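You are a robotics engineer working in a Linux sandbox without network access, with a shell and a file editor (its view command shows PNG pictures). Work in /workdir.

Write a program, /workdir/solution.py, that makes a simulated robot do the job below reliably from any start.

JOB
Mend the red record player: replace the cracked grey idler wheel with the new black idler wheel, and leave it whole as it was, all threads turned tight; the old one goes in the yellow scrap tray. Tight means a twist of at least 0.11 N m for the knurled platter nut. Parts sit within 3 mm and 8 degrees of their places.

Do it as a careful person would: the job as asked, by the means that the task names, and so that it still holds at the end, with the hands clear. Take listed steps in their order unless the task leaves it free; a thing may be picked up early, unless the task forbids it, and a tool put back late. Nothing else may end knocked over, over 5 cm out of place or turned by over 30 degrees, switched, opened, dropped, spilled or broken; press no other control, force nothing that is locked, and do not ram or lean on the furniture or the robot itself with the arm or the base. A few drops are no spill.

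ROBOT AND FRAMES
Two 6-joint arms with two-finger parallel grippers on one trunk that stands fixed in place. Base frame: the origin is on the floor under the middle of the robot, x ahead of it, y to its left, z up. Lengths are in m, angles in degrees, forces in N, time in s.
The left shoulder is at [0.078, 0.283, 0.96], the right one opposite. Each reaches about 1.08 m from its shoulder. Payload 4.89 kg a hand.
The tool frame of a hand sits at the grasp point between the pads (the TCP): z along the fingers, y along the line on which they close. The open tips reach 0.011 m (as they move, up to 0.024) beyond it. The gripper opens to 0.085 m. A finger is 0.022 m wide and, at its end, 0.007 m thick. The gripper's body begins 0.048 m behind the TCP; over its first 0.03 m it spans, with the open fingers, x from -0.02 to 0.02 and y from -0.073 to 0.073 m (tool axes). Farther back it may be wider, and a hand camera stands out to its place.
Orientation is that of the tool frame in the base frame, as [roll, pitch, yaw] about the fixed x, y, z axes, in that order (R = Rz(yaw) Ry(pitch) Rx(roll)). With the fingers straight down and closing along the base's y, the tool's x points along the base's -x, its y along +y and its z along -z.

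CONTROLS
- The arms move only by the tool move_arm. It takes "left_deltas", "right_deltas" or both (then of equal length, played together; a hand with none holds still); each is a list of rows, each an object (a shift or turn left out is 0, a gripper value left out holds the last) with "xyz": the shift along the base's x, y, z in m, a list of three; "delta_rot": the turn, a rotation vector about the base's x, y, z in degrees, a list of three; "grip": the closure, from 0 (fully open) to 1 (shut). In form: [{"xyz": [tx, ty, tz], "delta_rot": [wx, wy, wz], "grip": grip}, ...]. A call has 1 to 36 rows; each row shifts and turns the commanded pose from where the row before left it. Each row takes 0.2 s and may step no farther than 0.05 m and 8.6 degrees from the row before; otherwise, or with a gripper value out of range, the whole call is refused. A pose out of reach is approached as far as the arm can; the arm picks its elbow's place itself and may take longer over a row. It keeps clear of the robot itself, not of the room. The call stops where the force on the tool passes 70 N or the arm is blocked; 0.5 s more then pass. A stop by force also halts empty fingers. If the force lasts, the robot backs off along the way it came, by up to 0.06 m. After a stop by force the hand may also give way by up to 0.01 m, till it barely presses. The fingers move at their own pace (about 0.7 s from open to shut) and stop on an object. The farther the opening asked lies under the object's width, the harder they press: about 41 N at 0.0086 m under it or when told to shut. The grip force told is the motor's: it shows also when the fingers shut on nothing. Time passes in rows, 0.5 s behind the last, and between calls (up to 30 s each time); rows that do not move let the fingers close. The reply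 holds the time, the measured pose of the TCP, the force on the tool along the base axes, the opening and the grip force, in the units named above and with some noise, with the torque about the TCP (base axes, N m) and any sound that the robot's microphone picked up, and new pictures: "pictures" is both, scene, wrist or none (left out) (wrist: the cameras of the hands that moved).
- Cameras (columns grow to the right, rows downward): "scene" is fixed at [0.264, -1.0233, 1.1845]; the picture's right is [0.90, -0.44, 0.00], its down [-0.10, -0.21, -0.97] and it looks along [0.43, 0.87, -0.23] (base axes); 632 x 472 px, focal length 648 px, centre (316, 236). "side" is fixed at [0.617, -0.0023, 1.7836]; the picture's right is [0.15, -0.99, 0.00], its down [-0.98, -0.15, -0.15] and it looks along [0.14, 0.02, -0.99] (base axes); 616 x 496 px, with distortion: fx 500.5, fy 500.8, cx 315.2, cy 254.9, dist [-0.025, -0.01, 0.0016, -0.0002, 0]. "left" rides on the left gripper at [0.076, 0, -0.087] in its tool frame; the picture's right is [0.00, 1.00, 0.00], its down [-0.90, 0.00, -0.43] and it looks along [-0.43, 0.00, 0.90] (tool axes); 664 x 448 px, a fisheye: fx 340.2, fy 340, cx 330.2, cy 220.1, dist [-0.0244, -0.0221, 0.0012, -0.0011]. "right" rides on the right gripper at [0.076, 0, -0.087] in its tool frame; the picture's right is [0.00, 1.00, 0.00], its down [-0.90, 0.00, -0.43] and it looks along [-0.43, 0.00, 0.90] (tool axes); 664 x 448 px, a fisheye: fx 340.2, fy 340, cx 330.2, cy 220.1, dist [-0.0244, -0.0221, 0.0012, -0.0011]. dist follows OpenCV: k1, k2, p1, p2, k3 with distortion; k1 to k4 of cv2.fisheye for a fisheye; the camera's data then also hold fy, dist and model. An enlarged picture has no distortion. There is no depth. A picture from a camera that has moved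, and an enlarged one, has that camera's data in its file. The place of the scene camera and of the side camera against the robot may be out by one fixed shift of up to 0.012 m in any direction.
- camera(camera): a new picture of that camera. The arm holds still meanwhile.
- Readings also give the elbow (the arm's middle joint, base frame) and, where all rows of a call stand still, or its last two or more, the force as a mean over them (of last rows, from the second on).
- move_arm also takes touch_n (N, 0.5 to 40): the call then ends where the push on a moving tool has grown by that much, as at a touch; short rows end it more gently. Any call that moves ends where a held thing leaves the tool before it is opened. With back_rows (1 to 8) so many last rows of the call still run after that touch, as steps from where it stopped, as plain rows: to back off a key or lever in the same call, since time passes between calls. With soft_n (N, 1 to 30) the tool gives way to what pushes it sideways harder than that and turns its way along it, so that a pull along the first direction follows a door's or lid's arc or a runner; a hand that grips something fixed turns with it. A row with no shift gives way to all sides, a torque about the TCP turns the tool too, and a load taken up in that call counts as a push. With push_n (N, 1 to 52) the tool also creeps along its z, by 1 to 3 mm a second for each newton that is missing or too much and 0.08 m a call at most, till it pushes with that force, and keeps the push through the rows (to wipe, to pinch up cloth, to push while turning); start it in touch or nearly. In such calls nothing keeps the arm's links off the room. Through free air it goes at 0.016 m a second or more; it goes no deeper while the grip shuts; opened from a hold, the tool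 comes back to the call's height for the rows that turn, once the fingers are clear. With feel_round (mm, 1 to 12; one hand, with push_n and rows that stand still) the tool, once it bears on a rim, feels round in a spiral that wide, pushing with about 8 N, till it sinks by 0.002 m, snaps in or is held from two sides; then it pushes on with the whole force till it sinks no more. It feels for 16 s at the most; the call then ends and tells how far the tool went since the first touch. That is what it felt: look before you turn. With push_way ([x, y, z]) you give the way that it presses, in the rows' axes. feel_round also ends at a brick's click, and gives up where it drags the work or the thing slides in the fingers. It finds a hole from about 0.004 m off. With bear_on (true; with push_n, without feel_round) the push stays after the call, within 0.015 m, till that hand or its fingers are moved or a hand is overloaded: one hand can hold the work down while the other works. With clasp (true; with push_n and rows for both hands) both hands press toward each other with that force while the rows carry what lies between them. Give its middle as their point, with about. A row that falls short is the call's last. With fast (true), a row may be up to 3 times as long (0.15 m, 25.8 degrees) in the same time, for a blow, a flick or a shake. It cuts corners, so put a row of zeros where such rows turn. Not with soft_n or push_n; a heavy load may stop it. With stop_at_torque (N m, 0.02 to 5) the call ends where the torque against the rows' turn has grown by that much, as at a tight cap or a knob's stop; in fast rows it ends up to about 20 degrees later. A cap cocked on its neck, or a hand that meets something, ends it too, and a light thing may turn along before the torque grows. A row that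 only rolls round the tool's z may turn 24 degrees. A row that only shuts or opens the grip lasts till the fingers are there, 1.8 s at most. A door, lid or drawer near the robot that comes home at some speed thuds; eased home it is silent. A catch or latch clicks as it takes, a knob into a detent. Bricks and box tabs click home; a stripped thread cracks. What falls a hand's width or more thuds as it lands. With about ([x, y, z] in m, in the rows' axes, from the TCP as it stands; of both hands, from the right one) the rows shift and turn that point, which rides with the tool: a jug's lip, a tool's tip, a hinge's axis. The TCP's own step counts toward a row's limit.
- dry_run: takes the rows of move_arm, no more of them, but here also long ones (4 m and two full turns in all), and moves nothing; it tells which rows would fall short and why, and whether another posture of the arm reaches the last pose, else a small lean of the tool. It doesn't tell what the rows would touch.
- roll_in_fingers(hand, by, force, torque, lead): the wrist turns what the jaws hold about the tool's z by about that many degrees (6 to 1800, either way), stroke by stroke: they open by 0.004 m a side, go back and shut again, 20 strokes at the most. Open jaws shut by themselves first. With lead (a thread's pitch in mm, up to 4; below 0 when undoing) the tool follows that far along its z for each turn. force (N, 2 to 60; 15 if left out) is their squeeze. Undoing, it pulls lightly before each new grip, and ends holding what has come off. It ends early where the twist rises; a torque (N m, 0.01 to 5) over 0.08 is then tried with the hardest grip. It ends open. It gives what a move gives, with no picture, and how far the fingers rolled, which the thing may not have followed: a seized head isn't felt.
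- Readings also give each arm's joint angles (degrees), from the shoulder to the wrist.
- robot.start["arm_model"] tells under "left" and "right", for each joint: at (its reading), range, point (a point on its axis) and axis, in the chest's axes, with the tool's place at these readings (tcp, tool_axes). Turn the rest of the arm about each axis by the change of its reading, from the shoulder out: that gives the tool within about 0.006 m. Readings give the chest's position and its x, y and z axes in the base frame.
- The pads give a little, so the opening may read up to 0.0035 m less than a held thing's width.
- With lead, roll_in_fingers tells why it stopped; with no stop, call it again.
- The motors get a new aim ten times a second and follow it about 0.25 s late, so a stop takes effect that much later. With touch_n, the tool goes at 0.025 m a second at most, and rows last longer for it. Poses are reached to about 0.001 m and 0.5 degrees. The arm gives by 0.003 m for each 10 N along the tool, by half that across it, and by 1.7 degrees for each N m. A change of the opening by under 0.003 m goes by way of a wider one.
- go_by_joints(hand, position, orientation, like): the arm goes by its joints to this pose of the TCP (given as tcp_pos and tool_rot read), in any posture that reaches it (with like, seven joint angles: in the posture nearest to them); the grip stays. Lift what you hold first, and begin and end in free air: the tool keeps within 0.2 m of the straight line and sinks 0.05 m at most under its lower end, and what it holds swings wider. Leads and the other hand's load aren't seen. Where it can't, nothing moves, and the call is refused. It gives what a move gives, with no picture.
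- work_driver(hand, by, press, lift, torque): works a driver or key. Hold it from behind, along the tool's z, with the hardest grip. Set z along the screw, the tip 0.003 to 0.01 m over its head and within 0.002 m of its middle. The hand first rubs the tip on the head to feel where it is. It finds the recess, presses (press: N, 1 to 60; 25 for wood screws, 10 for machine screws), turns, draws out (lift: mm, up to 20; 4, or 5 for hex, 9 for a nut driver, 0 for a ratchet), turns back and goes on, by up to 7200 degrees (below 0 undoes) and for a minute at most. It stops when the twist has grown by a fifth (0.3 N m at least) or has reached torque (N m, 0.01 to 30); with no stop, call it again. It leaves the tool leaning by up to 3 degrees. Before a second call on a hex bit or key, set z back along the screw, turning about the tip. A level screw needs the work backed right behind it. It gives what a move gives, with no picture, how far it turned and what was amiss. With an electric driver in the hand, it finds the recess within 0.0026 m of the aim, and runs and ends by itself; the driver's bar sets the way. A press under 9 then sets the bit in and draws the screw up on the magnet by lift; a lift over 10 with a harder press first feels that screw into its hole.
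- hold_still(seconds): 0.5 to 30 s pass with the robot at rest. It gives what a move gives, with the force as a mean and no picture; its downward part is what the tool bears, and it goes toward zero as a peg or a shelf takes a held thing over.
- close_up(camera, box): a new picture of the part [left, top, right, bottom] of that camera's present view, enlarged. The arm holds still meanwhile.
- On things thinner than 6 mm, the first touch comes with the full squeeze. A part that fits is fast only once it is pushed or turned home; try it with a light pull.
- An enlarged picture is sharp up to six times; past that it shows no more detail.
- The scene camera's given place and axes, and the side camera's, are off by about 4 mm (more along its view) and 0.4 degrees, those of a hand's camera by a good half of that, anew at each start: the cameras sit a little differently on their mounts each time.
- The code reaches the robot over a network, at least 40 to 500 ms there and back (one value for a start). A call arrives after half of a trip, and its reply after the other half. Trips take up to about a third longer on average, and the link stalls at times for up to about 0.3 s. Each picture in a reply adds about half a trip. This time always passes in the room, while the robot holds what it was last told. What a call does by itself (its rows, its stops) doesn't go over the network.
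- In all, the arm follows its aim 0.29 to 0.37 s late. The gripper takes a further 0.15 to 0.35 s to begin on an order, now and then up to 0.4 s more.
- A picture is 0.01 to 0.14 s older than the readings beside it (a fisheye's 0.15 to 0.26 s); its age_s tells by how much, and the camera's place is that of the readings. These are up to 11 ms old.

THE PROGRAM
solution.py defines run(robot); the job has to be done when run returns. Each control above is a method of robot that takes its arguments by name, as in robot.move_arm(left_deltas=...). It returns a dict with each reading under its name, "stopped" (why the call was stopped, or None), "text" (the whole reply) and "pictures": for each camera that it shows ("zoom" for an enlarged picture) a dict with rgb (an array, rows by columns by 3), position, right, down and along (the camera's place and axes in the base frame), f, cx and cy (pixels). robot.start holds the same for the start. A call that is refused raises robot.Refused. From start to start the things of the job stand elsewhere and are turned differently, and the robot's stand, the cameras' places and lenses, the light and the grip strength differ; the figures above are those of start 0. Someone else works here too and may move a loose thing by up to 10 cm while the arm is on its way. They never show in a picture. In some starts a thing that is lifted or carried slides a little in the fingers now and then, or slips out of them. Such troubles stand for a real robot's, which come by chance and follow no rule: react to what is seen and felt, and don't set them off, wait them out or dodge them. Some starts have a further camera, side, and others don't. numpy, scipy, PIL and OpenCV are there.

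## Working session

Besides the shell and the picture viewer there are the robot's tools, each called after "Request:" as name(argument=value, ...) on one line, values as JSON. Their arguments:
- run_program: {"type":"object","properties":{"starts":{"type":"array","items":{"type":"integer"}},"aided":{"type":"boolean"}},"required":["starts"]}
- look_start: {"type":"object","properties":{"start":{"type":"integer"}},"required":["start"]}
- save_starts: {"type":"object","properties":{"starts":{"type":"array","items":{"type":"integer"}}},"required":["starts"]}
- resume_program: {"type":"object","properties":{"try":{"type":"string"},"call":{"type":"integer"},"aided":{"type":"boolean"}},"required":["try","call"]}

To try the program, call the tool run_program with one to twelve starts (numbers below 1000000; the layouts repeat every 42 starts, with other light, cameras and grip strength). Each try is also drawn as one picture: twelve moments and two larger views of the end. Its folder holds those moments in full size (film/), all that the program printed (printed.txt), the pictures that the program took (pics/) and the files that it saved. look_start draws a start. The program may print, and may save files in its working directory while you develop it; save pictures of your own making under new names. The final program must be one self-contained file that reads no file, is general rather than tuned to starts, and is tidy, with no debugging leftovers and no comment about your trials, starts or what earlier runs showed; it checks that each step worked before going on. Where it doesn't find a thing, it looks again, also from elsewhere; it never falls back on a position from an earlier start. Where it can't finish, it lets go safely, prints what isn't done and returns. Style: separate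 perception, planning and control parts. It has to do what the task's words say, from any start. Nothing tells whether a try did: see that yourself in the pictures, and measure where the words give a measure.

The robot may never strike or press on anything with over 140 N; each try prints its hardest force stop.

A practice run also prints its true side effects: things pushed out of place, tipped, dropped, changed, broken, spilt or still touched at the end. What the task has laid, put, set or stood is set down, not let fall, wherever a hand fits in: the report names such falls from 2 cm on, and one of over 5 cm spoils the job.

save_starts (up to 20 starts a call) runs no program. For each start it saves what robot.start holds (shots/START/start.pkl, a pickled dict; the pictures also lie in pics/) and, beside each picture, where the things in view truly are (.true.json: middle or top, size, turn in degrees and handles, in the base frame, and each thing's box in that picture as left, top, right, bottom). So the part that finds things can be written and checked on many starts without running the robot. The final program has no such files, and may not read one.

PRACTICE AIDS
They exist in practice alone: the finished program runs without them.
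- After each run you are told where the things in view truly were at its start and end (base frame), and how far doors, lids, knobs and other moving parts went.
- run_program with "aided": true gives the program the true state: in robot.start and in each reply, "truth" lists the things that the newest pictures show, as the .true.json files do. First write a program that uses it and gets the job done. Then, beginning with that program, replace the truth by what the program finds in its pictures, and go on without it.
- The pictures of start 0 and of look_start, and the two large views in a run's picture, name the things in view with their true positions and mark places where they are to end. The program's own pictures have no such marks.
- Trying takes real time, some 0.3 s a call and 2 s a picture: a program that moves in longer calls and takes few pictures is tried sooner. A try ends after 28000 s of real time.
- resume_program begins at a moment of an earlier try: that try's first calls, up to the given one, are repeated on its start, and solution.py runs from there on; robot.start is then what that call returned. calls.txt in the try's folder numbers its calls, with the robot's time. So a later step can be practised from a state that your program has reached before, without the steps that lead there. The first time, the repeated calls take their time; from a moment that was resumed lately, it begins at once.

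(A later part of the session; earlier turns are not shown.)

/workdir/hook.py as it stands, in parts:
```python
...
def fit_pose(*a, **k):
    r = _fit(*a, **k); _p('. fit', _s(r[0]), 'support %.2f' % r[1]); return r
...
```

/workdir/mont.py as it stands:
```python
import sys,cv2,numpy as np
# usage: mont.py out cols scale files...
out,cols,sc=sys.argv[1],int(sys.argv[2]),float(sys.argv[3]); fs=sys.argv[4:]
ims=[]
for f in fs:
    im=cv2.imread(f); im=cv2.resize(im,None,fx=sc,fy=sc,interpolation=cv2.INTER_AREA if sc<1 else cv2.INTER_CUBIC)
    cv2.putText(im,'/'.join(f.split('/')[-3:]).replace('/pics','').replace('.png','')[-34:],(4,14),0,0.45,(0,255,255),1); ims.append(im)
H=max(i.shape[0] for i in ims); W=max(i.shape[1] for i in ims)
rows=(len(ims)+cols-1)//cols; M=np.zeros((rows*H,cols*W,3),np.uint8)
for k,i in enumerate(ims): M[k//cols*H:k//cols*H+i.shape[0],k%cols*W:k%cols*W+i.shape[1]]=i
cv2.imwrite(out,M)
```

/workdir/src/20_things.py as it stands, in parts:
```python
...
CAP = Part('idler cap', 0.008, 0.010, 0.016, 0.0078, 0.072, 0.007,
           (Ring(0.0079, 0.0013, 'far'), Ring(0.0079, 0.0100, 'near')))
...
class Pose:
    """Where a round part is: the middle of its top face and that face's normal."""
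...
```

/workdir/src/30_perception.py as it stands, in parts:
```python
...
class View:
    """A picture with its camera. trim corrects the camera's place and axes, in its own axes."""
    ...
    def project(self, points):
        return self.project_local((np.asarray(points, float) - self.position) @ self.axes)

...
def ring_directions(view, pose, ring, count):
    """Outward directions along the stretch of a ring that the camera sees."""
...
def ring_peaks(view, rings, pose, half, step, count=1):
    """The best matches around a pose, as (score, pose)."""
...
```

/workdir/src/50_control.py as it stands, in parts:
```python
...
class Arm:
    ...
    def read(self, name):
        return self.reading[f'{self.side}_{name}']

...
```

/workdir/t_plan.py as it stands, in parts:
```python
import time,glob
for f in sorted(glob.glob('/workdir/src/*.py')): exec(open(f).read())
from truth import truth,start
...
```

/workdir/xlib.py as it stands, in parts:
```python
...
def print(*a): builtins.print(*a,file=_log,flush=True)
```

```bash
cd /workdir; grep -v '\. fit\|^ *T \(record\|knurled\)' runs/016_start0/log.txt | cut -c1-210 | sed -n '1,60p;195,245p'
```

```text
> survey
 > look_at right [ 900. -120.  730.] 0.34
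  #1 t4 r 13  F[ 889.6 -122.2  975.6] y20 t5 f [0.5, 0.6, 0.1] tz -0.03 gap 85.2  
  #2 camera {'camera': 'right'}
 = look_at .
 = find_tray None
 > identify right . black idler wheel [0.7435]
  = spot_candidates [P[ 936.9 -223.9  743.5] t0.0, P[1129.9 -189.9  743.5] t0.0, P[1122.9    4.1  743.5] t0.0]
  #3 close_up {'camera': 'right', 'box': [181, 104, 254, 177]}
     T black idler wheel [0.94, -0.222, 0.734] [0.73, 0.739]
  = recognise_part P[ 939.8 -225.3  739. ] t0.5
 = identify P[ 939.8 -225.3  739. ] t0.5
 > look_at right [760. -60. 730.] 0.34
  #4 t8 l 7  F[579.3 480.5 979.6] y-0 t0 f [0.3, 0.6, 0.3] tz 0.0 gap 85.1  
  #5 t10 r 8  F[768.8 -55.8 976.2] y27 t0 f [-0.3, 0.1, -0.6] tz 0.0 gap 85.2  
  #6 camera {'camera': 'right'}
 = look_at .
 = find_tray L[694.9 -98.7 744. ] y90.0
 > look_at left [780. 520. 730.] 0.34
  #7 t14 l 10  F[788.2 520.  977.5] y8 t0 f [-1.0, -1.0, 0.2] tz 0.01 gap 85.1  
  #8 camera {'camera': 'left'}
 = look_at .
 > look_at left [800. 220. 730.] 0.34
  #9 t18 r 13  F[ 580.8 -459.8  980.1] y0 t0 f [0.2, 0.6, -0.4] tz -0.01 gap 85.2  
  #10 t21 l 12  F[810.3 219.  977.5] y-15 t0 f [-0.5, 0.4, -0.7] tz 0.01 gap 85.1  
  #11 camera {'camera': 'left'}
 = look_at .
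 = spot_candidates [P[793.  222.7 821. ] t0.0, P[979.  374.2 821. ] t0.0, P[1076.5  125.2  821. ] t0.0]
 = find_player_yaw -48
> gauge
 #12 t24 l 8  F[793.7 222.3 895.2] y-0 t0 f [-0.6, -0.8, -0.5] tz 0.01 gap 39.2  
 #13 close_up {'camera': 'left', 'box': [257, 158, 405, 306]}
    T black idler wheel [0.94, -0.222, 0.734] [0.73, 0.739]
 = follow_part P[794.7 222.6 833.6] t0.0
 #14 t27 l 6  F[794.6 223.2 874.5] y-0 t0 f [-0.3, 0.3, 1.0] tz 0.02 gap 0.0  
 #15 t30 l 19 {'touch_n': 3.0} F[793.6 223.1 859. ] y-0 t0 f [-0.9, 0.2, 0.0] tz -0.01 gap 0.0 stopped in row 12 (left hand): the force on the tool changed by as much as was asked; the  
 #16 t32 l 5  F[794.  223.4 883.8] y-0 t0 f [1.0, 1.0, 0.4] tz -0.02 gap 40.0  
 #17 close_up {'camera': 'left', 'box': [272, 189, 385, 302]}
    T black idler wheel [0.94, -0.222, 0.734] [0.73, 0.739]
 #18 t34 l 7  F[793.5 222.7 882.6] y108 t0 f [0.1, -0.1, -0.1] tz 0.0 gap 40.0  
 #19 close_up {'camera': 'left', 'box': [271, 188, 385, 302]}
    T black idler wheel [0.94, -0.222, 0.734] [0.73, 0.739]
 #20 t38 l 14  F[793.9 222.1 883.3] y-144 t0 f [0.4, 0.0, 0.4] tz 0.01 gap 40.0  
 #21 close_up {'camera': 'left', 'box': [274, 186, 388, 300]}
    T black idler wheel [0.94, -0.222, 0.734] [0.73, 0.739]
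 = calibrate_camera [P[796.2 221.  834.8] t0.0, 0.748, [-1.7  1.8 -0.2 -1.2 -1.3 -1. ]]
> bring_within_reach black idler wheel
 > pick right black idler wheel .
  > approach right black idler wheel .
   #22 t45 l 23  F[580.  480.3 979.3] y0 t0 f [-0.9, 0.3, -0.2] tz -0.06 gap 40.0  
   #23 t49 r 15  F[ 939.6 -224.5  788.4] y13 t0 f [-0.4, -0.5, 0.4] tz 0.0 gap 58.5  
   > look_closely right black idler wheel P[ 939.8 -225.3  739. ] t0.5
    #24 close_up {'camera': 'right', 'box': [250, 162, 407, 319]}
       T black idler wheel [0.94, -0.222, 0.734] [0.73, 0.739]
    = follow_part P[ 938.9 -224.9  739.4] t0.8
   = look_closely P[ 939.2 -224.8  738.8] t0.0
   #25 t52 r 4  F[ 939.6 -223.1  764.2] y13 t0 f [-1.1, -0.1, 0.1] tz 0.01 gap 58.5  
   #26 t53 r 5 {'touch_n': 4.0} F[ 939.6 -224.6  753.2] y13 t0 f [0.1, 0.6, -0.1] tz -0.02 gap 58.5  
  = approach P[ 939.2 -224.8  738.8] t0.0
  #27 t56 r 2  F[ 939.7 -224.7  753.5] y13 t0 f [-0.9, 0.6, 2.6] tz 0.0 gap 43.6  
 > look_at left [694.9 -98.7 744. ] 0.21
  #106 t246 l 19  F[ 721.2 -121.4  863.5] y-39 t0 f [0.1, -0.1, -0.6] tz -0.01 gap 44.2  
  #107 camera {'camera': 'left'}
 = look_at .
 = find_tray L[696.  -97.3 743.8] y88.5
 > set_down left F[696.2 -97.4 756.7] y-39 t0
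  #108 t249 l 8  F[696.3 -96.9 769.4] y-39 t0 f [0.4, 0.6, -0.1] tz 0.0 gap 44.2  
  #109 t252 l 12 {'touch_n': 3.0} F[697.  -97.5 756.6] y-39 t0 f [-0.5, -0.3, 0.7] tz 0.03 gap 44.2 stopped in row 11 (left hand): the force on the tool changed by as much as was asked; the  
  #110 t253 l 1  F[697.  -97.5 756.6] y-39 t0 f [0.5, 0.4, -0.1] tz 0.01 gap 58.6  
  #111 t254 l 2  F[696.6 -97.3 792.1] y-39 t0 f [0.8, 1.3, -0.8] tz -0.04 gap 58.6  
 > look_at left [696.  -97.3 743.8] 0.24
  #112 t257 l 8  F[ 718.  -117.2  892.8] y-39 t0 f [0.9, -0.3, 0.2] tz -0.02 gap 84.8  
  #113 camera {'camera': 'left'}
 = look_at .
 = find_tray L[696.  -97.4 743.8] y88.2
 > look_closely left grey idler wheel P[696.8 -97.4 742.8] t0.0
  #114 close_up {'camera': 'left', 'box': [283, 87, 384, 188]}
     T black idler wheel [0.703, -0.217, 0.734] [0.73, 0.739]
     T white idler cap [0.714, 0.084, 0.735] [0.73, 0.74]
     T cracked grey idler wheel [0.698, -0.098, 0.738] [0.734, 0.743]
  = follow_part P[ 696.8 -100.1  742.3] t0.8
 = look_closely P[ 696.8 -100.   742.8] t0.0
> put_on black idler wheel
 > take black idler wheel
  > bring_within_reach black idler wheel
  > pick left black idler wheel .
   > approach left black idler wheel .
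    #115 t262 l 16  F[ 703.7 -215.1  787.2] y42 t0 f [0.2, -0.1, -0.1] tz -0.02 gap 58.5  
    > look_closely left black idler wheel P[ 702.7 -216.6  738.8] t0.0
     #116 close_up {'camera': 'left', 'box': [250, 162, 408, 321]}
        T black idler wheel [0.703, -0.217, 0.734] [0.73, 0.739]
        T white idler cap [0.714, 0.084, 0.735] [0.73, 0.74]
        T cracked grey idler wheel [0.698, -0.098, 0.738] [0.734, 0.743]
     = follow_part P[ 702.9 -216.5  736.4] t0.8
    = look_closely P[ 702.  -217.4  738.8] t0.0
    #117 t264 l 4  F[ 703.1 -218.4  765.4] y42 t0 f [-0.7, -0.2, -0.5] tz 0.02 gap 58.5  
    #118 t266 l 5 {'touch_n': 4.0} F[ 701.6 -216.2  752.2] y42 t0 f [-0.3, 0.1, 0.2] tz 0.0 gap 58.5  
   = approach P[ 702.  -217.4  738.8] t0.0
   #119 t268 l 2  F[ 701.7 -216.   752.7] y42 t0 f [0.2, -0.2, 0.9] tz 0.01 gap 43.9  
 > lower_onto_post 42.39 0.0015
  #120 t274 l 26  F[793.6 162.1 832.4] y42 t0 f [-1.0, 0.5, -1.7] tz -0.02 gap 43.9  
  > check_hold left
   #121 close_up {'camera': 'left', 'box': [239, 198, 422, 381]}
      T black idler wheel [0.794, 0.162, 0.814] [0.81, 0.819]
      T white idler cap [0.714, 0.084, 0.735] [0.73, 0.74]
      T cracked grey idler wheel [0.698, -0.098, 0.738] [0.734, 0.743]
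   = recognise_part P[794.3 163.2 815.5] t0.9
  #122 t276 l 2  F[793.1 161.1 827.9] y42 t1 f [-0.4, 0.7, -0.5] tz -0.01 gap 43.9  
  #123 t279 l 17 {'touch_n': 4.0} F[793.3 161.3 820.2] y42 t1 f [0.4, 0.8, 0.9] tz -0.02 gap 43.9 stopped in row 8 (left hand): the force on the tool changed by as much as was asked; the c 
  #124 t280 l 12 {'touch_n': 4.0} F[793.3 161.3 820.1] y42 t1 f [0.4, 1.3, -0.4] tz 0.0 gap 43.9 stopped in row 3 (left hand): the force on the tool changed by as much as was asked; the c 
  #125 t286 l 5 {'push_n': 10.0, 'feel_round': 4.0} F[794.1 162.6 804.6] y42 t1 f [0.3, 0.4, 0.1] tz 0.0 gap 43.9 stopped in row 5 (left hand): it sank and bears again, or is held from two sides; the comm the l
```

```bash
cd /workdir; ls runs/016_start0/pics | grep png | tr '\n' ' '; cat runs/016_start0/pics/121_zoom.json | head -c 600; python mont.py m.png 3 0.7 runs/016_start0/pics/{116,121}_zoom.png runs/016_start16/pics/131_zoom.png; grep -v '\. fit\|^ *T \(record\|knurled\)' runs/016_start16/log.txt | cut -c1-250 | grep -n '#7[6-9] \|#8[0-9] \|#9[0-2] \|TROUBLE' | head -24; sed -n '305,320p' runs/016_start16/log.txt | cut -c1-200
```

```text
000_left.png 000_right.png 000_scene.png 000_side.png 002_right.png 003_zoom.png 008_right.png 010_left.png 014_left.png 017_zoom.png 022_zoom.png 024_zoom.png 027_zoom.png 031_zoom.png 045_zoom.png 106_zoom.png 118_zoom.png 130_zoom.png 137_left.png 144_left.png 145_zoom.png 147_zoom.png 153_zoom.png 168_zoom.png 173_zoom.png 188_zoom.png 193_zoom.png 208_zoom.png 213_zoom.png 228_zoom.png 233_zoom.png 125:   #76 t174 l 33  F[929.7 348.1 769.2] y-30 t0 f [-0.4, -0.3, 0.1] tz 0.03 gap 24.5  
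126:   #77 t177 l 12 {'touch_n': 3.0} F[929.6 348.1 760.4] y-30 t0 f [0.7, 0.3, 0.3] tz -0.01 gap 24.5 stopped in row 9 (left hand): the force on the tool changed by as much as was asked; the c 
127:   #78 t178 l 1  F[929.6 348.1 760.4] y-30 t0 f [-0.5, 0.6, -0.1] tz 0.03 gap 39.2  
128:   #79 t179 l 2  F[930.  348.1 794.5] y-30 t0 f [0.0, -0.3, -0.9] tz -0.01 gap 39.2  
134:    #80 t183 l 14  F[855.6 213.1 868.3] y-30 t0 f [-0.2, -0.1, 0.4] tz 0.03 gap 52.3  
136:     #81 close_up {'camera': 'left', 'box': [256, 173, 400, 318]}
140:    #82 t185 l 4  F[855.4 213.3 848. ] y-30 t0 f [0.5, 0.4, -1.1] tz -0.03 gap 52.3  
141:    #83 t187 l 7 {'touch_n': 4.0} F[855.5 213.2 831.9] y-30 t0 f [0.7, -0.4, -0.4] tz 0.0 gap 52.3  
143:   #84 t189 l 2  F[855.5 213.1 832.3] y-30 t0 f [-0.4, 0.8, -0.4] tz 0.0 gap 38.1  
145:   #85 t191 l 14 {'touch_n': 25.0} F[855.6 213.8 855.1] y-30 t0 f [0.0, -1.1, 0.3] tz 0.01 gap 0.0 stopped in row 8 (left hand): the held thing left the tool; the commanded pose is now the  
146:   !! TROUBLE the platter slipped out of the fingers @call 85
148: #86 t192 l 2  F[855.8 213.7 875.5] y-30 t0 f [0.4, -0.1, -0.6] tz 0.0 gap 0.0  
154:     #87 t195 l 8  F[872.1 209.2 937.1] y-15 t0 f [0.9, -1.2, 1.0] tz 0.01 gap 84.9  
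155:     #88 camera {'camera': 'left'}
159:     #89 close_up {'camera': 'left', 'box': [274, 111, 381, 218]}
165:    #90 t198 l 8  F[857.1 213.  866.6] y-30 t2 f [0.1, -0.4, -0.1] tz -0.04 gap 51.0  
167:     #91 close_up {'camera': 'left', 'box': [256, 174, 401, 319]}
171:    #92 t200 l 4  F[856.1 213.7 848.2] y-30 t0 f [0.3, -0.4, 1.1] tz 0.0 gap 51.0  
270:   !! TROUBLE the black idler wheel is no longer held squarely @call 131
303:   !! TROUBLE the black idler wheel is no longer held squarely @call 144
324:    !! TROUBLE the black idler wheel is not where it was @call 152
365:   !! TROUBLE the black idler wheel is no longer held squarely @call 163
400:   !! TROUBLE the black idler wheel is no longer held squarely @call 176
   = approach P[807.1 -36.4 738.8] t0.0
   #129 t271 l 2  F[807.2 -36.4 753. ] y-30 t0 f [-0.9, -0.9, 0.6] tz -0.01 gap 44.1  
 > lower_onto_post -29.7 0.0015
  #130 t276 l 21  F[799.5 197.5 832. ] y-30 t0 f [-0.4, 0.1, -0.3] tz 0.01 gap 44.1  
  > check_hold left
   #131 close_up {'camera': 'left', 'box': [235, 198, 418, 381]}
      T black idler wheel [0.8, 0.197, 0.814] [0.809, 0.818]
      T record platter [0.86, 0.456, 0.748] [0.73, 0.767]
      T knurled platter nut [0.93, 0.348, 0.736] [0.73, 0.743]
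      T cracked grey idler wheel [0.753, -0.148, 0.738] [0.734, 0.743]
    . fit P[801.  197.3 815.6] t0.8 support 0.99
    . fit P[800.2 197.8 815.7] t12.3 support 0.40
    . fit P[801.  197.3 815.6] t0.8 support 0.99
   = recognise_part None
   !! TROUBLE the black idler wheel is no longer held squarely @call 131
> free_handscat: runs/016_start0/pics/121_zoom.json: No such file or directory
[ WARN:0@0.008] global loadsave.cpp:275 findDecoder imread_('runs/016_start0/pics/116_zoom.png'): can't open/read file: check file path/integrity
Traceback (most recent call last):
  File "/workdir/mont.py", line 6, in <module>
    im=cv2.imread(f); im=cv2.resize(im,None,fx=sc,fy=sc,interpolation=cv2.INTER_AREA if sc<1 else cv2.INTER_CUBIC)
                         ~~~~~~~~~~^^^^^^^^^^^^^^^^^^^^^^^^^^^^^^^^^^^^^^^^^^^^^^^^^^^^^^^^^^^^^^^^^^^^^^^^^^^^^^^
cv2.error: OpenCV(4.12.0) /io/opencv/modules/imgproc/src/resize.cpp:4208: error: (-215:Assertion failed) !ssize.empty() in function 'resize'
```

View /workdir/m.png

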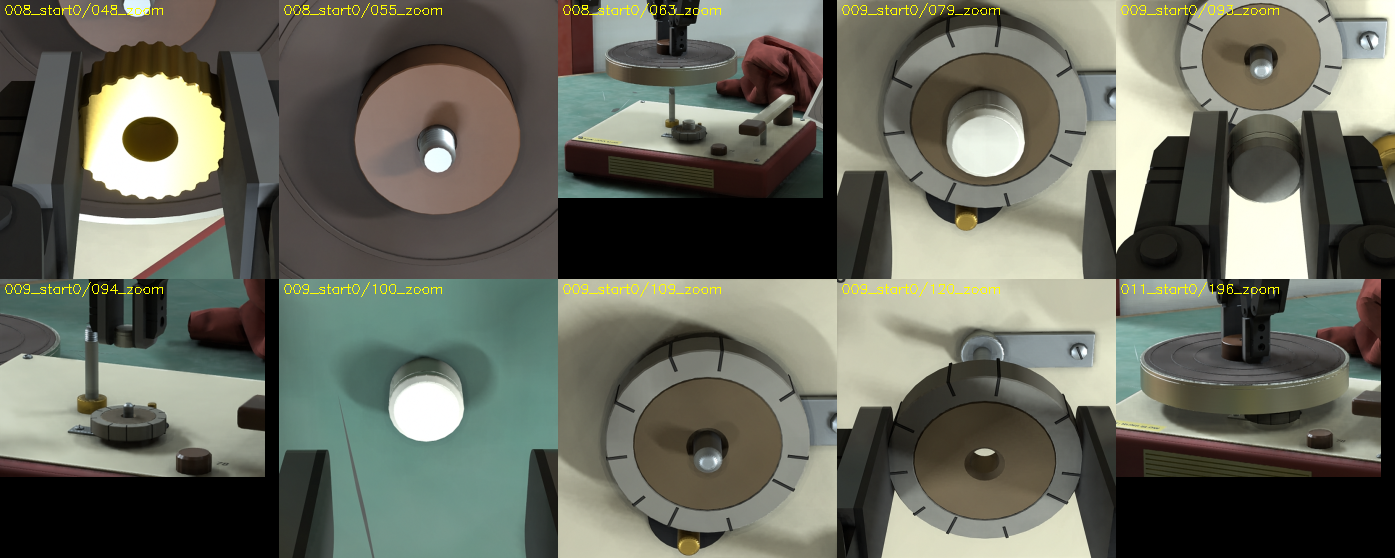

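```bash
cd /workdir; ls runs/016_start16/pics | grep png | tr '\n' ' '; ls runs/016_start5/pics | grep png | tr '\n' ' '; python mont.py m.png 4 0.55 runs/016_start0/pics/{147,153}_zoom.png $(ls runs/016_start16/pics/*zoom.png | tail -1) $(ls runs/016_start5/pics/*zoom.png | tail -1); grep -v '\. fit\|^ *T \(record\|knurled\|cracked\)' runs/016_start5/log.txt | cut -c1-290 | grep -A48 'put_on black' | tail -34
```

```text
000_left.png 000_right.png 000_scene.png 000_side.png 004_right.png 005_zoom.png 007_right.png 010_left.png 014_left.png 016_zoom.png 022_zoom.png 024_zoom.png 027_zoom.png 031_zoom.png 045_zoom.png 106_zoom.png 115_left.png 116_zoom.png 118_zoom.png 130_zoom.png 141_zoom.png 148_left.png 155_left.png 156_zoom.png 158_zoom.png 164_zoom.png 173_zoom.png 178_zoom.png 187_zoom.png 190_left.png 191_zoom.png 194_zoom.png 199_zoom.png 208_zoom.png 213_zoom.png 000_left.png 000_right.png 000_scene.png 000_side.png 002_right.png 003_zoom.png 007_right.png 010_left.png 014_left.png 016_zoom.png 021_zoom.png 023_zoom.png 026_zoom.png 030_zoom.png 044_zoom.png 104_zoom.png 116_zoom.png 128_zoom.png 135_left.png 142_left.png 143_zoom.png 145_zoom.png 151_zoom.png 157_zoom.png 159_zoom.png 165_zoom.png    #119 t251 l 2  F[836.6 -47.6 752.2] y10 t0 f [0.0, -0.4, 0.6] tz -0.04 gap 43.9  
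 > lower_onto_post 9.966 0.0015
  #120 t256 l 20  F[780.6 149.6 830.3] y10 t0 f [0.0, -0.6, 0.1] tz -0.01 gap 43.9  
  > check_hold left
   #121 close_up {'camera': 'left', 'box': [237, 192, 422, 377]}
      T black idler wheel [0.778, 0.149, 0.813] [0.808, 0.817]
      T white idler cap [0.675, 0.096, 0.735] [0.73, 0.74]
   = recognise_part P[781.2 149.5 814. ] t1.2
  #122 t258 l 2  F[780.5 151.4 826. ] y10 t1 f [0.3, 0.5, 0.8] tz 0.0 gap 43.9  
  #123 t261 l 16 {'touch_n': 4.0} F[781.  151.1 813.1] y10 t1 f [0.7, -0.9, -0.6] tz 0.0 gap 43.9 stopped in row 12 (left hand): the force on the tool changed by as much as was asked; the  
  #124 t263 l 7 {'touch_n': 4.0} F[781.  150.9 805.4] y10 t1 f [1.2, 0.1, -1.7] tz -0.02 gap 43.9 stopped in row 7 (left hand): the force on the tool changed by as much as was asked; the c 
 > confirm_seated black idler wheel
  #125 t264 l 1  F[780.3 150.3 806.6] y10 t1 f [0.2, 0.4, -0.7] tz 0.0 gap 58.0  
  #126 t266 l 4  F[781.1 151.2 841. ] y10 t1 f [0.4, -0.3, 0.1] tz 0.01 gap 58.0  
  > look_closely left black idler wheel P[780.3 150.6 790.5] t0.0
   #127 close_up {'camera': 'left', 'box': [249, 159, 406, 316]}
      T black idler wheel [0.779, 0.151, 0.787] [0.782, 0.791]
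      T white idler cap [0.675, 0.096, 0.735] [0.73, 0.74]
   = follow_part P[781.  150.8 789. ] t0.7
  = look_closely P[780.3 150.7 790.5] t0.0
> put_on idler cap
 > take idler cap
  > bring_within_reach idler cap
  > pick left idler cap .
   > approach left idler cap .
    #128 t269 l 10  F[677.6  95.7 790.5] y10 t0 f [0.7, -0.3, -0.9] tz -0.03 gap 29.8  
    > look_closely left idler cap P[677.6  95.8 739.5] t0.0
     #129 close_up {'camera': 'left', 'box': [282, 189, 378, 285]}
        T black idler wheel [0.779, 0.151, 0.787] [0.782, 0.791]
        T white idler cap [0.675, 0.096, 0.735] [0.73, 0.74]
     = follow_part P[677.3  96.  738.6] t0.6
    = look_closely P[676.9  95.9 739.5] t0.0
    #130 t271 l 4  F[674.2  96.1 768.1] y10 t0 f [-0.3, -0.1, 0.3] tz 0.01 gap 29.8  
    #131 t272 l 5 {'touch_n': 4.0} F[677.3  96.  755. ] y10 t0 f [-0.3, 0.3, 1.1] tz 0.03 gap 29.8  
```

View /workdir/m.png

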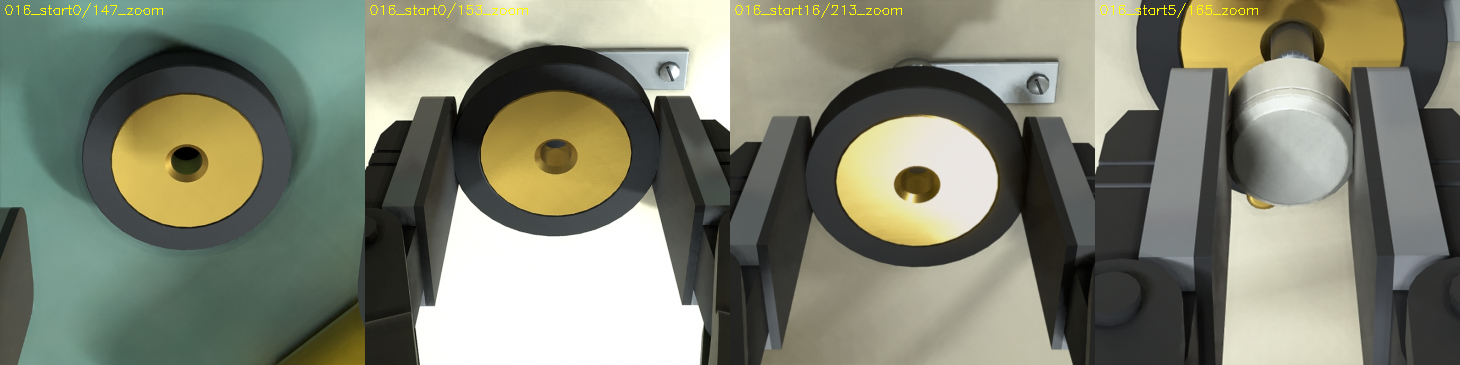

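```bash
cd /workdir; grep -v '^ *T \(record\|knurled\|cracked\|black\)' runs/016_start5/log.txt | cut -c1-400 | grep -A28 '#131 ' ; grep -h -B1 -A6 'look_closely left \(idler cap\|platter\|grey\)' runs/016_start{0,5,16}/log.txt | grep 'look_closely left\|\. fit' | cut -c1-100
```

```text
    #131 t272 l 5 {'touch_n': 4.0} F[677.3  96.  755. ] y10 t0 f [-0.3, 0.3, 1.1] tz 0.03 gap 29.8  
   = approach P[676.9  95.9 739.5] t0.0
   #132 t274 l 2  F[677.3  96.  754.9] y10 t0 f [-0.2, 0.1, 0.6] tz 0.01 gap 16.1  
 > lower_onto_post 9.966 0.0022
  #133 t278 l 15  F[780.3 150.  833.9] y10 t1 f [-0.4, -0.7, -0.4] tz -0.03 gap 16.1  
  > check_hold left
   #134 close_up {'camera': 'left', 'box': [276, 228, 384, 336]}
      T white idler cap [0.778, 0.15, 0.814] [0.809, 0.819]
    . fit P[773.6 146.6 823.8] t27.8 support 0.70
    . fit P[775.  146.6 822.7] t25.5 support 0.71
    . fit P[775.9 146.5 821.8] t25.3 support 0.70
   = recognise_part P[775.  146.6 822.7] t25.5
  #135 t280 l 7  F[788.4 158.3 819.3] y10 t25 f [0.3, 1.2, 0.3] tz 0.02 gap 16.1  
  #136 t282 l 10 {'touch_n': 4.0} F[788.3 158.3 818.7] y10 t25 f [-0.8, 1.3, 0.8] tz 0.01 gap 16.1 stopped in row 3 (left hand): the force on the tool changed by as much as was asked; the c 
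  #137 t283 l 10 {'touch_n': 4.0} F[788.8 158.2 818.8] y10 t25 f [0.1, 1.4, 0.0] tz -0.03 gap 16.1 stopped in row 3 (left hand): the force on the tool changed by as much as was asked; the c 
  #138 t288 l 5 {'push_n': 10.0, 'feel_round': 4.0} F[786.2 158.3 818.6] y11 t24 f [1.3, 1.0, 0.6] tz 0.01 gap 16.1 stopped in row 5 (left hand): it sank and bears again, or is held from two sides; the comm the left tool went since the first touch: [-0.0026, 0.0004, 0.0004]
  #139 t289 l 9 {'touch_n': 4.0} F[786.3 158.5 818.4] y11 t24 f [-0.1, 0.3, 0.1] tz 0.04 gap 16.1 stopped in row 4 (left hand): the force on the tool changed by as much as was asked; the c 
  #140 t296 l 5 {'push_n': 10.0, 'feel_round': 4.0} F[787.2 158.6 818.5] y11 t24 f [0.8, -0.5, 1.8] tz -0.03 gap 16.1 stopped in row 5 (left hand): it sank and bears again, or is held from two sides; the comm the left tool went since the first touch: [0.0012, 0.0001, 0.0]
  #141 t297 l 9 {'touch_n': 4.0} F[787.2 158.7 818.4] y11 t24 f [0.3, -0.4, 0.6] tz 0.02 gap 16.1 stopped in row 3 (left hand): the force on the tool changed by as much as was asked; the c 
  #142 t315 l 5 {'push_n': 10.0, 'feel_round': 4.0} F[786.3 157.5 818. ] y14 t23 f [-5.4, 0.5, 10.1] tz 0.01 gap 16.1  the left tool went since the first touch: [-0.0007, -0.0009, -0.0003]
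  #143 t316 l 9 {'touch_n': 4.0} F[786.4 157.8 818.2] y14 t23 f [-2.0, -0.8, 2.1] tz -0.04 gap 16.1 stopped in row 3 (left hand): the force on the tool changed by as much as was asked; the c 
  #144 t333 l 5 {'push_n': 10.0, 'feel_round': 4.0} F[782.8 156.4 818.1] y18 t20 f [7.2, 5.8, 4.5] tz 0.05 gap 16.1  the left tool went since the first touch: [-0.0039, -0.0018, 0.0]
  !! TROUBLE the idler cap does not go on @call 144
> free_hands
 #145 t336 l 8 {'touch_n': 12.0} F[779.8 153.8 830.2] y19 t21 f [-0.5, -0.2, -0.4] tz 0.01 gap 16.1  
 > park left
  > set_down left None
   !! TROUBLE the left hand has no way to get there @call 145
> free_hands
    > look_closely left platter nut P[796.2 221.  834.8] t0.0
      . fit P[796.3 221.  835.5] t1.1 support 0.81
    > look_closely left platter P[796.2 221.  820.8] t0.0
      . fit P[796.7 221.  819.4] t0.2 support 0.79
    > look_closely left idler cap P[793.1 161.7 801.8] t0.0
    > look_closely left grey idler wheel P[793.1 161.7 790.8] t0.0
      . fit P[793.9 162.6 789.7] t0.4 support 0.90
 > look_closely left grey idler wheel P[696.8 -97.4 742.8] t0.0
    > look_closely left platter nut P[813.9 198.5 834.5] t0.0
      . fit P[814.2 198.5 834.8] t0.6 support 0.78
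    > look_closely left platter P[813.9 198.5 820.5] t0.0
      . fit P[814.5 198.8 819.5] t0.5 support 0.72
    > look_closely left idler cap P[780.6 149.3 801.5] t0.0
    > look_closely left grey idler wheel P[780.6 149.3 790.5] t0.0
      . fit P[780.7 150.7 789.7] t0.6 support 0.94
 > look_closely left grey idler wheel P[ 736.8 -157.6  742.5] t0.0
    > look_closely left idler cap P[677.6  95.8 739.5] t0.0
    > look_closely left platter nut P[855.9 213.2 834.8] t0.0
      . fit P[856.1 213.5 835.2] t0.8 support 0.78
    > look_closely left platter P[855.9 213.2 820.8] t0.0
      . fit P[856.6 212.9 818.7] t1.3 support 0.82
    > look_closely left platter P[856.4 213.2 819.8] t1.6
      . fit P[856.8 213.1 818.8] t1.4 support 0.79
    > look_closely left idler cap P[798.5 197.8 801.8] t0.0
    > look_closely left grey idler wheel P[798.5 197.8 790.8] t0.0
      . fit P[799.5 197.5 790.1] t0.2 support 0.93
 > look_closely left grey idler wheel P[ 752.4 -146.8  742.8] t0.0
   . fit P[ 752.8 -147.2  743. ] t0.2 support 0.89
```

```bash
cd /workdir; grep -h 'calibrate_camera' runs/016_start{0,5,16}/log.txt; cat > ov.py <<'EOF'
import glob,json
for f in sorted(glob.glob('/workdir/src/*.py')): exec(open(f).read())
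np.set_printoptions(precision=2,suppress=True,linewidth=200)
def load(p):
    d=json.load(open(p.replace('.png','.json'))); d['rgb']=cv2.imread(p)[...,::-1].copy(); return d
def overlay(pic,trim,rings,pose,col=(0,0,255),im=None):
    v=View(pic,trim); im=np.ascontiguousarray(v.rgb[...,::-1]).copy() if im is None else im
    for r in rings:
        P=pose.top-r.depth*pose.axis+r.radius*ring_directions(v,pose,r,48)
        for p in v.project(P): cv2.circle(im,tuple(np.round(p).astype(int)),1,col,-1)
    return im
EOF
python - <<'EOF'
exec(open('/workdir/ov.py').read())
import re
t=np.array(re.findall(r'-?\d+\.\d*',[l for l in open('/workdir/runs/016_start5/log.txt') if 'calibrate_camera' in l][0])[-6:],float)/1000
pic=load('/workdir/runs/016_start5/pics/165_zoom.png'); p=Pose(np.array([779.9,150,818.5])/1000)
a=overlay(pic,t,CAP.rings,p)
print(ring_peaks(View(pic,t),CAP.rings,p,0.01,0.0005,2)); f=fit_pose([pic],t,CAP.rings,p,0.004,8); print(f[0].top*1000,f[0].tilt,f[1])
pic=load('/workdir/runs/016_start5/pics/159_zoom.png'); p=Pose(np.array([676.9,95.9,739.5])/1000)
b=overlay(pic,t,CAP.rings,p)
cv2.imwrite('/workdir/m.png',np.hstack([a[:664,:660],b[:664,:660]]))
EOF
```

```text
 = calibrate_camera [P[796.2 221.  834.8] t0.0, 0.748, [-1.7  1.8 -0.2 -1.2 -1.3 -1. ]]
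 = calibrate_camera [P[813.9 198.5 834.5] t0.0, 0.778, [-1.4  1.  -1.7 -0.8  0.5  0.5]]
 = calibrate_camera [P[855.9 213.2 834.8] t0.0, 0.7911, [ 0.7 -1.7  7.8  0.3  0.6  0.3]]
[(0.5533637750123968, Pose(top=array([0.78, 0.15, 0.82]), axis=array([0., 0., 1.]))), (0.37956836814016753, Pose(top=array([0.79, 0.15, 0.82]), axis=array([0., 0., 1.])))]
[780.9  149.87 816.48] 0.9634353714517738 0.7999999999999999
```

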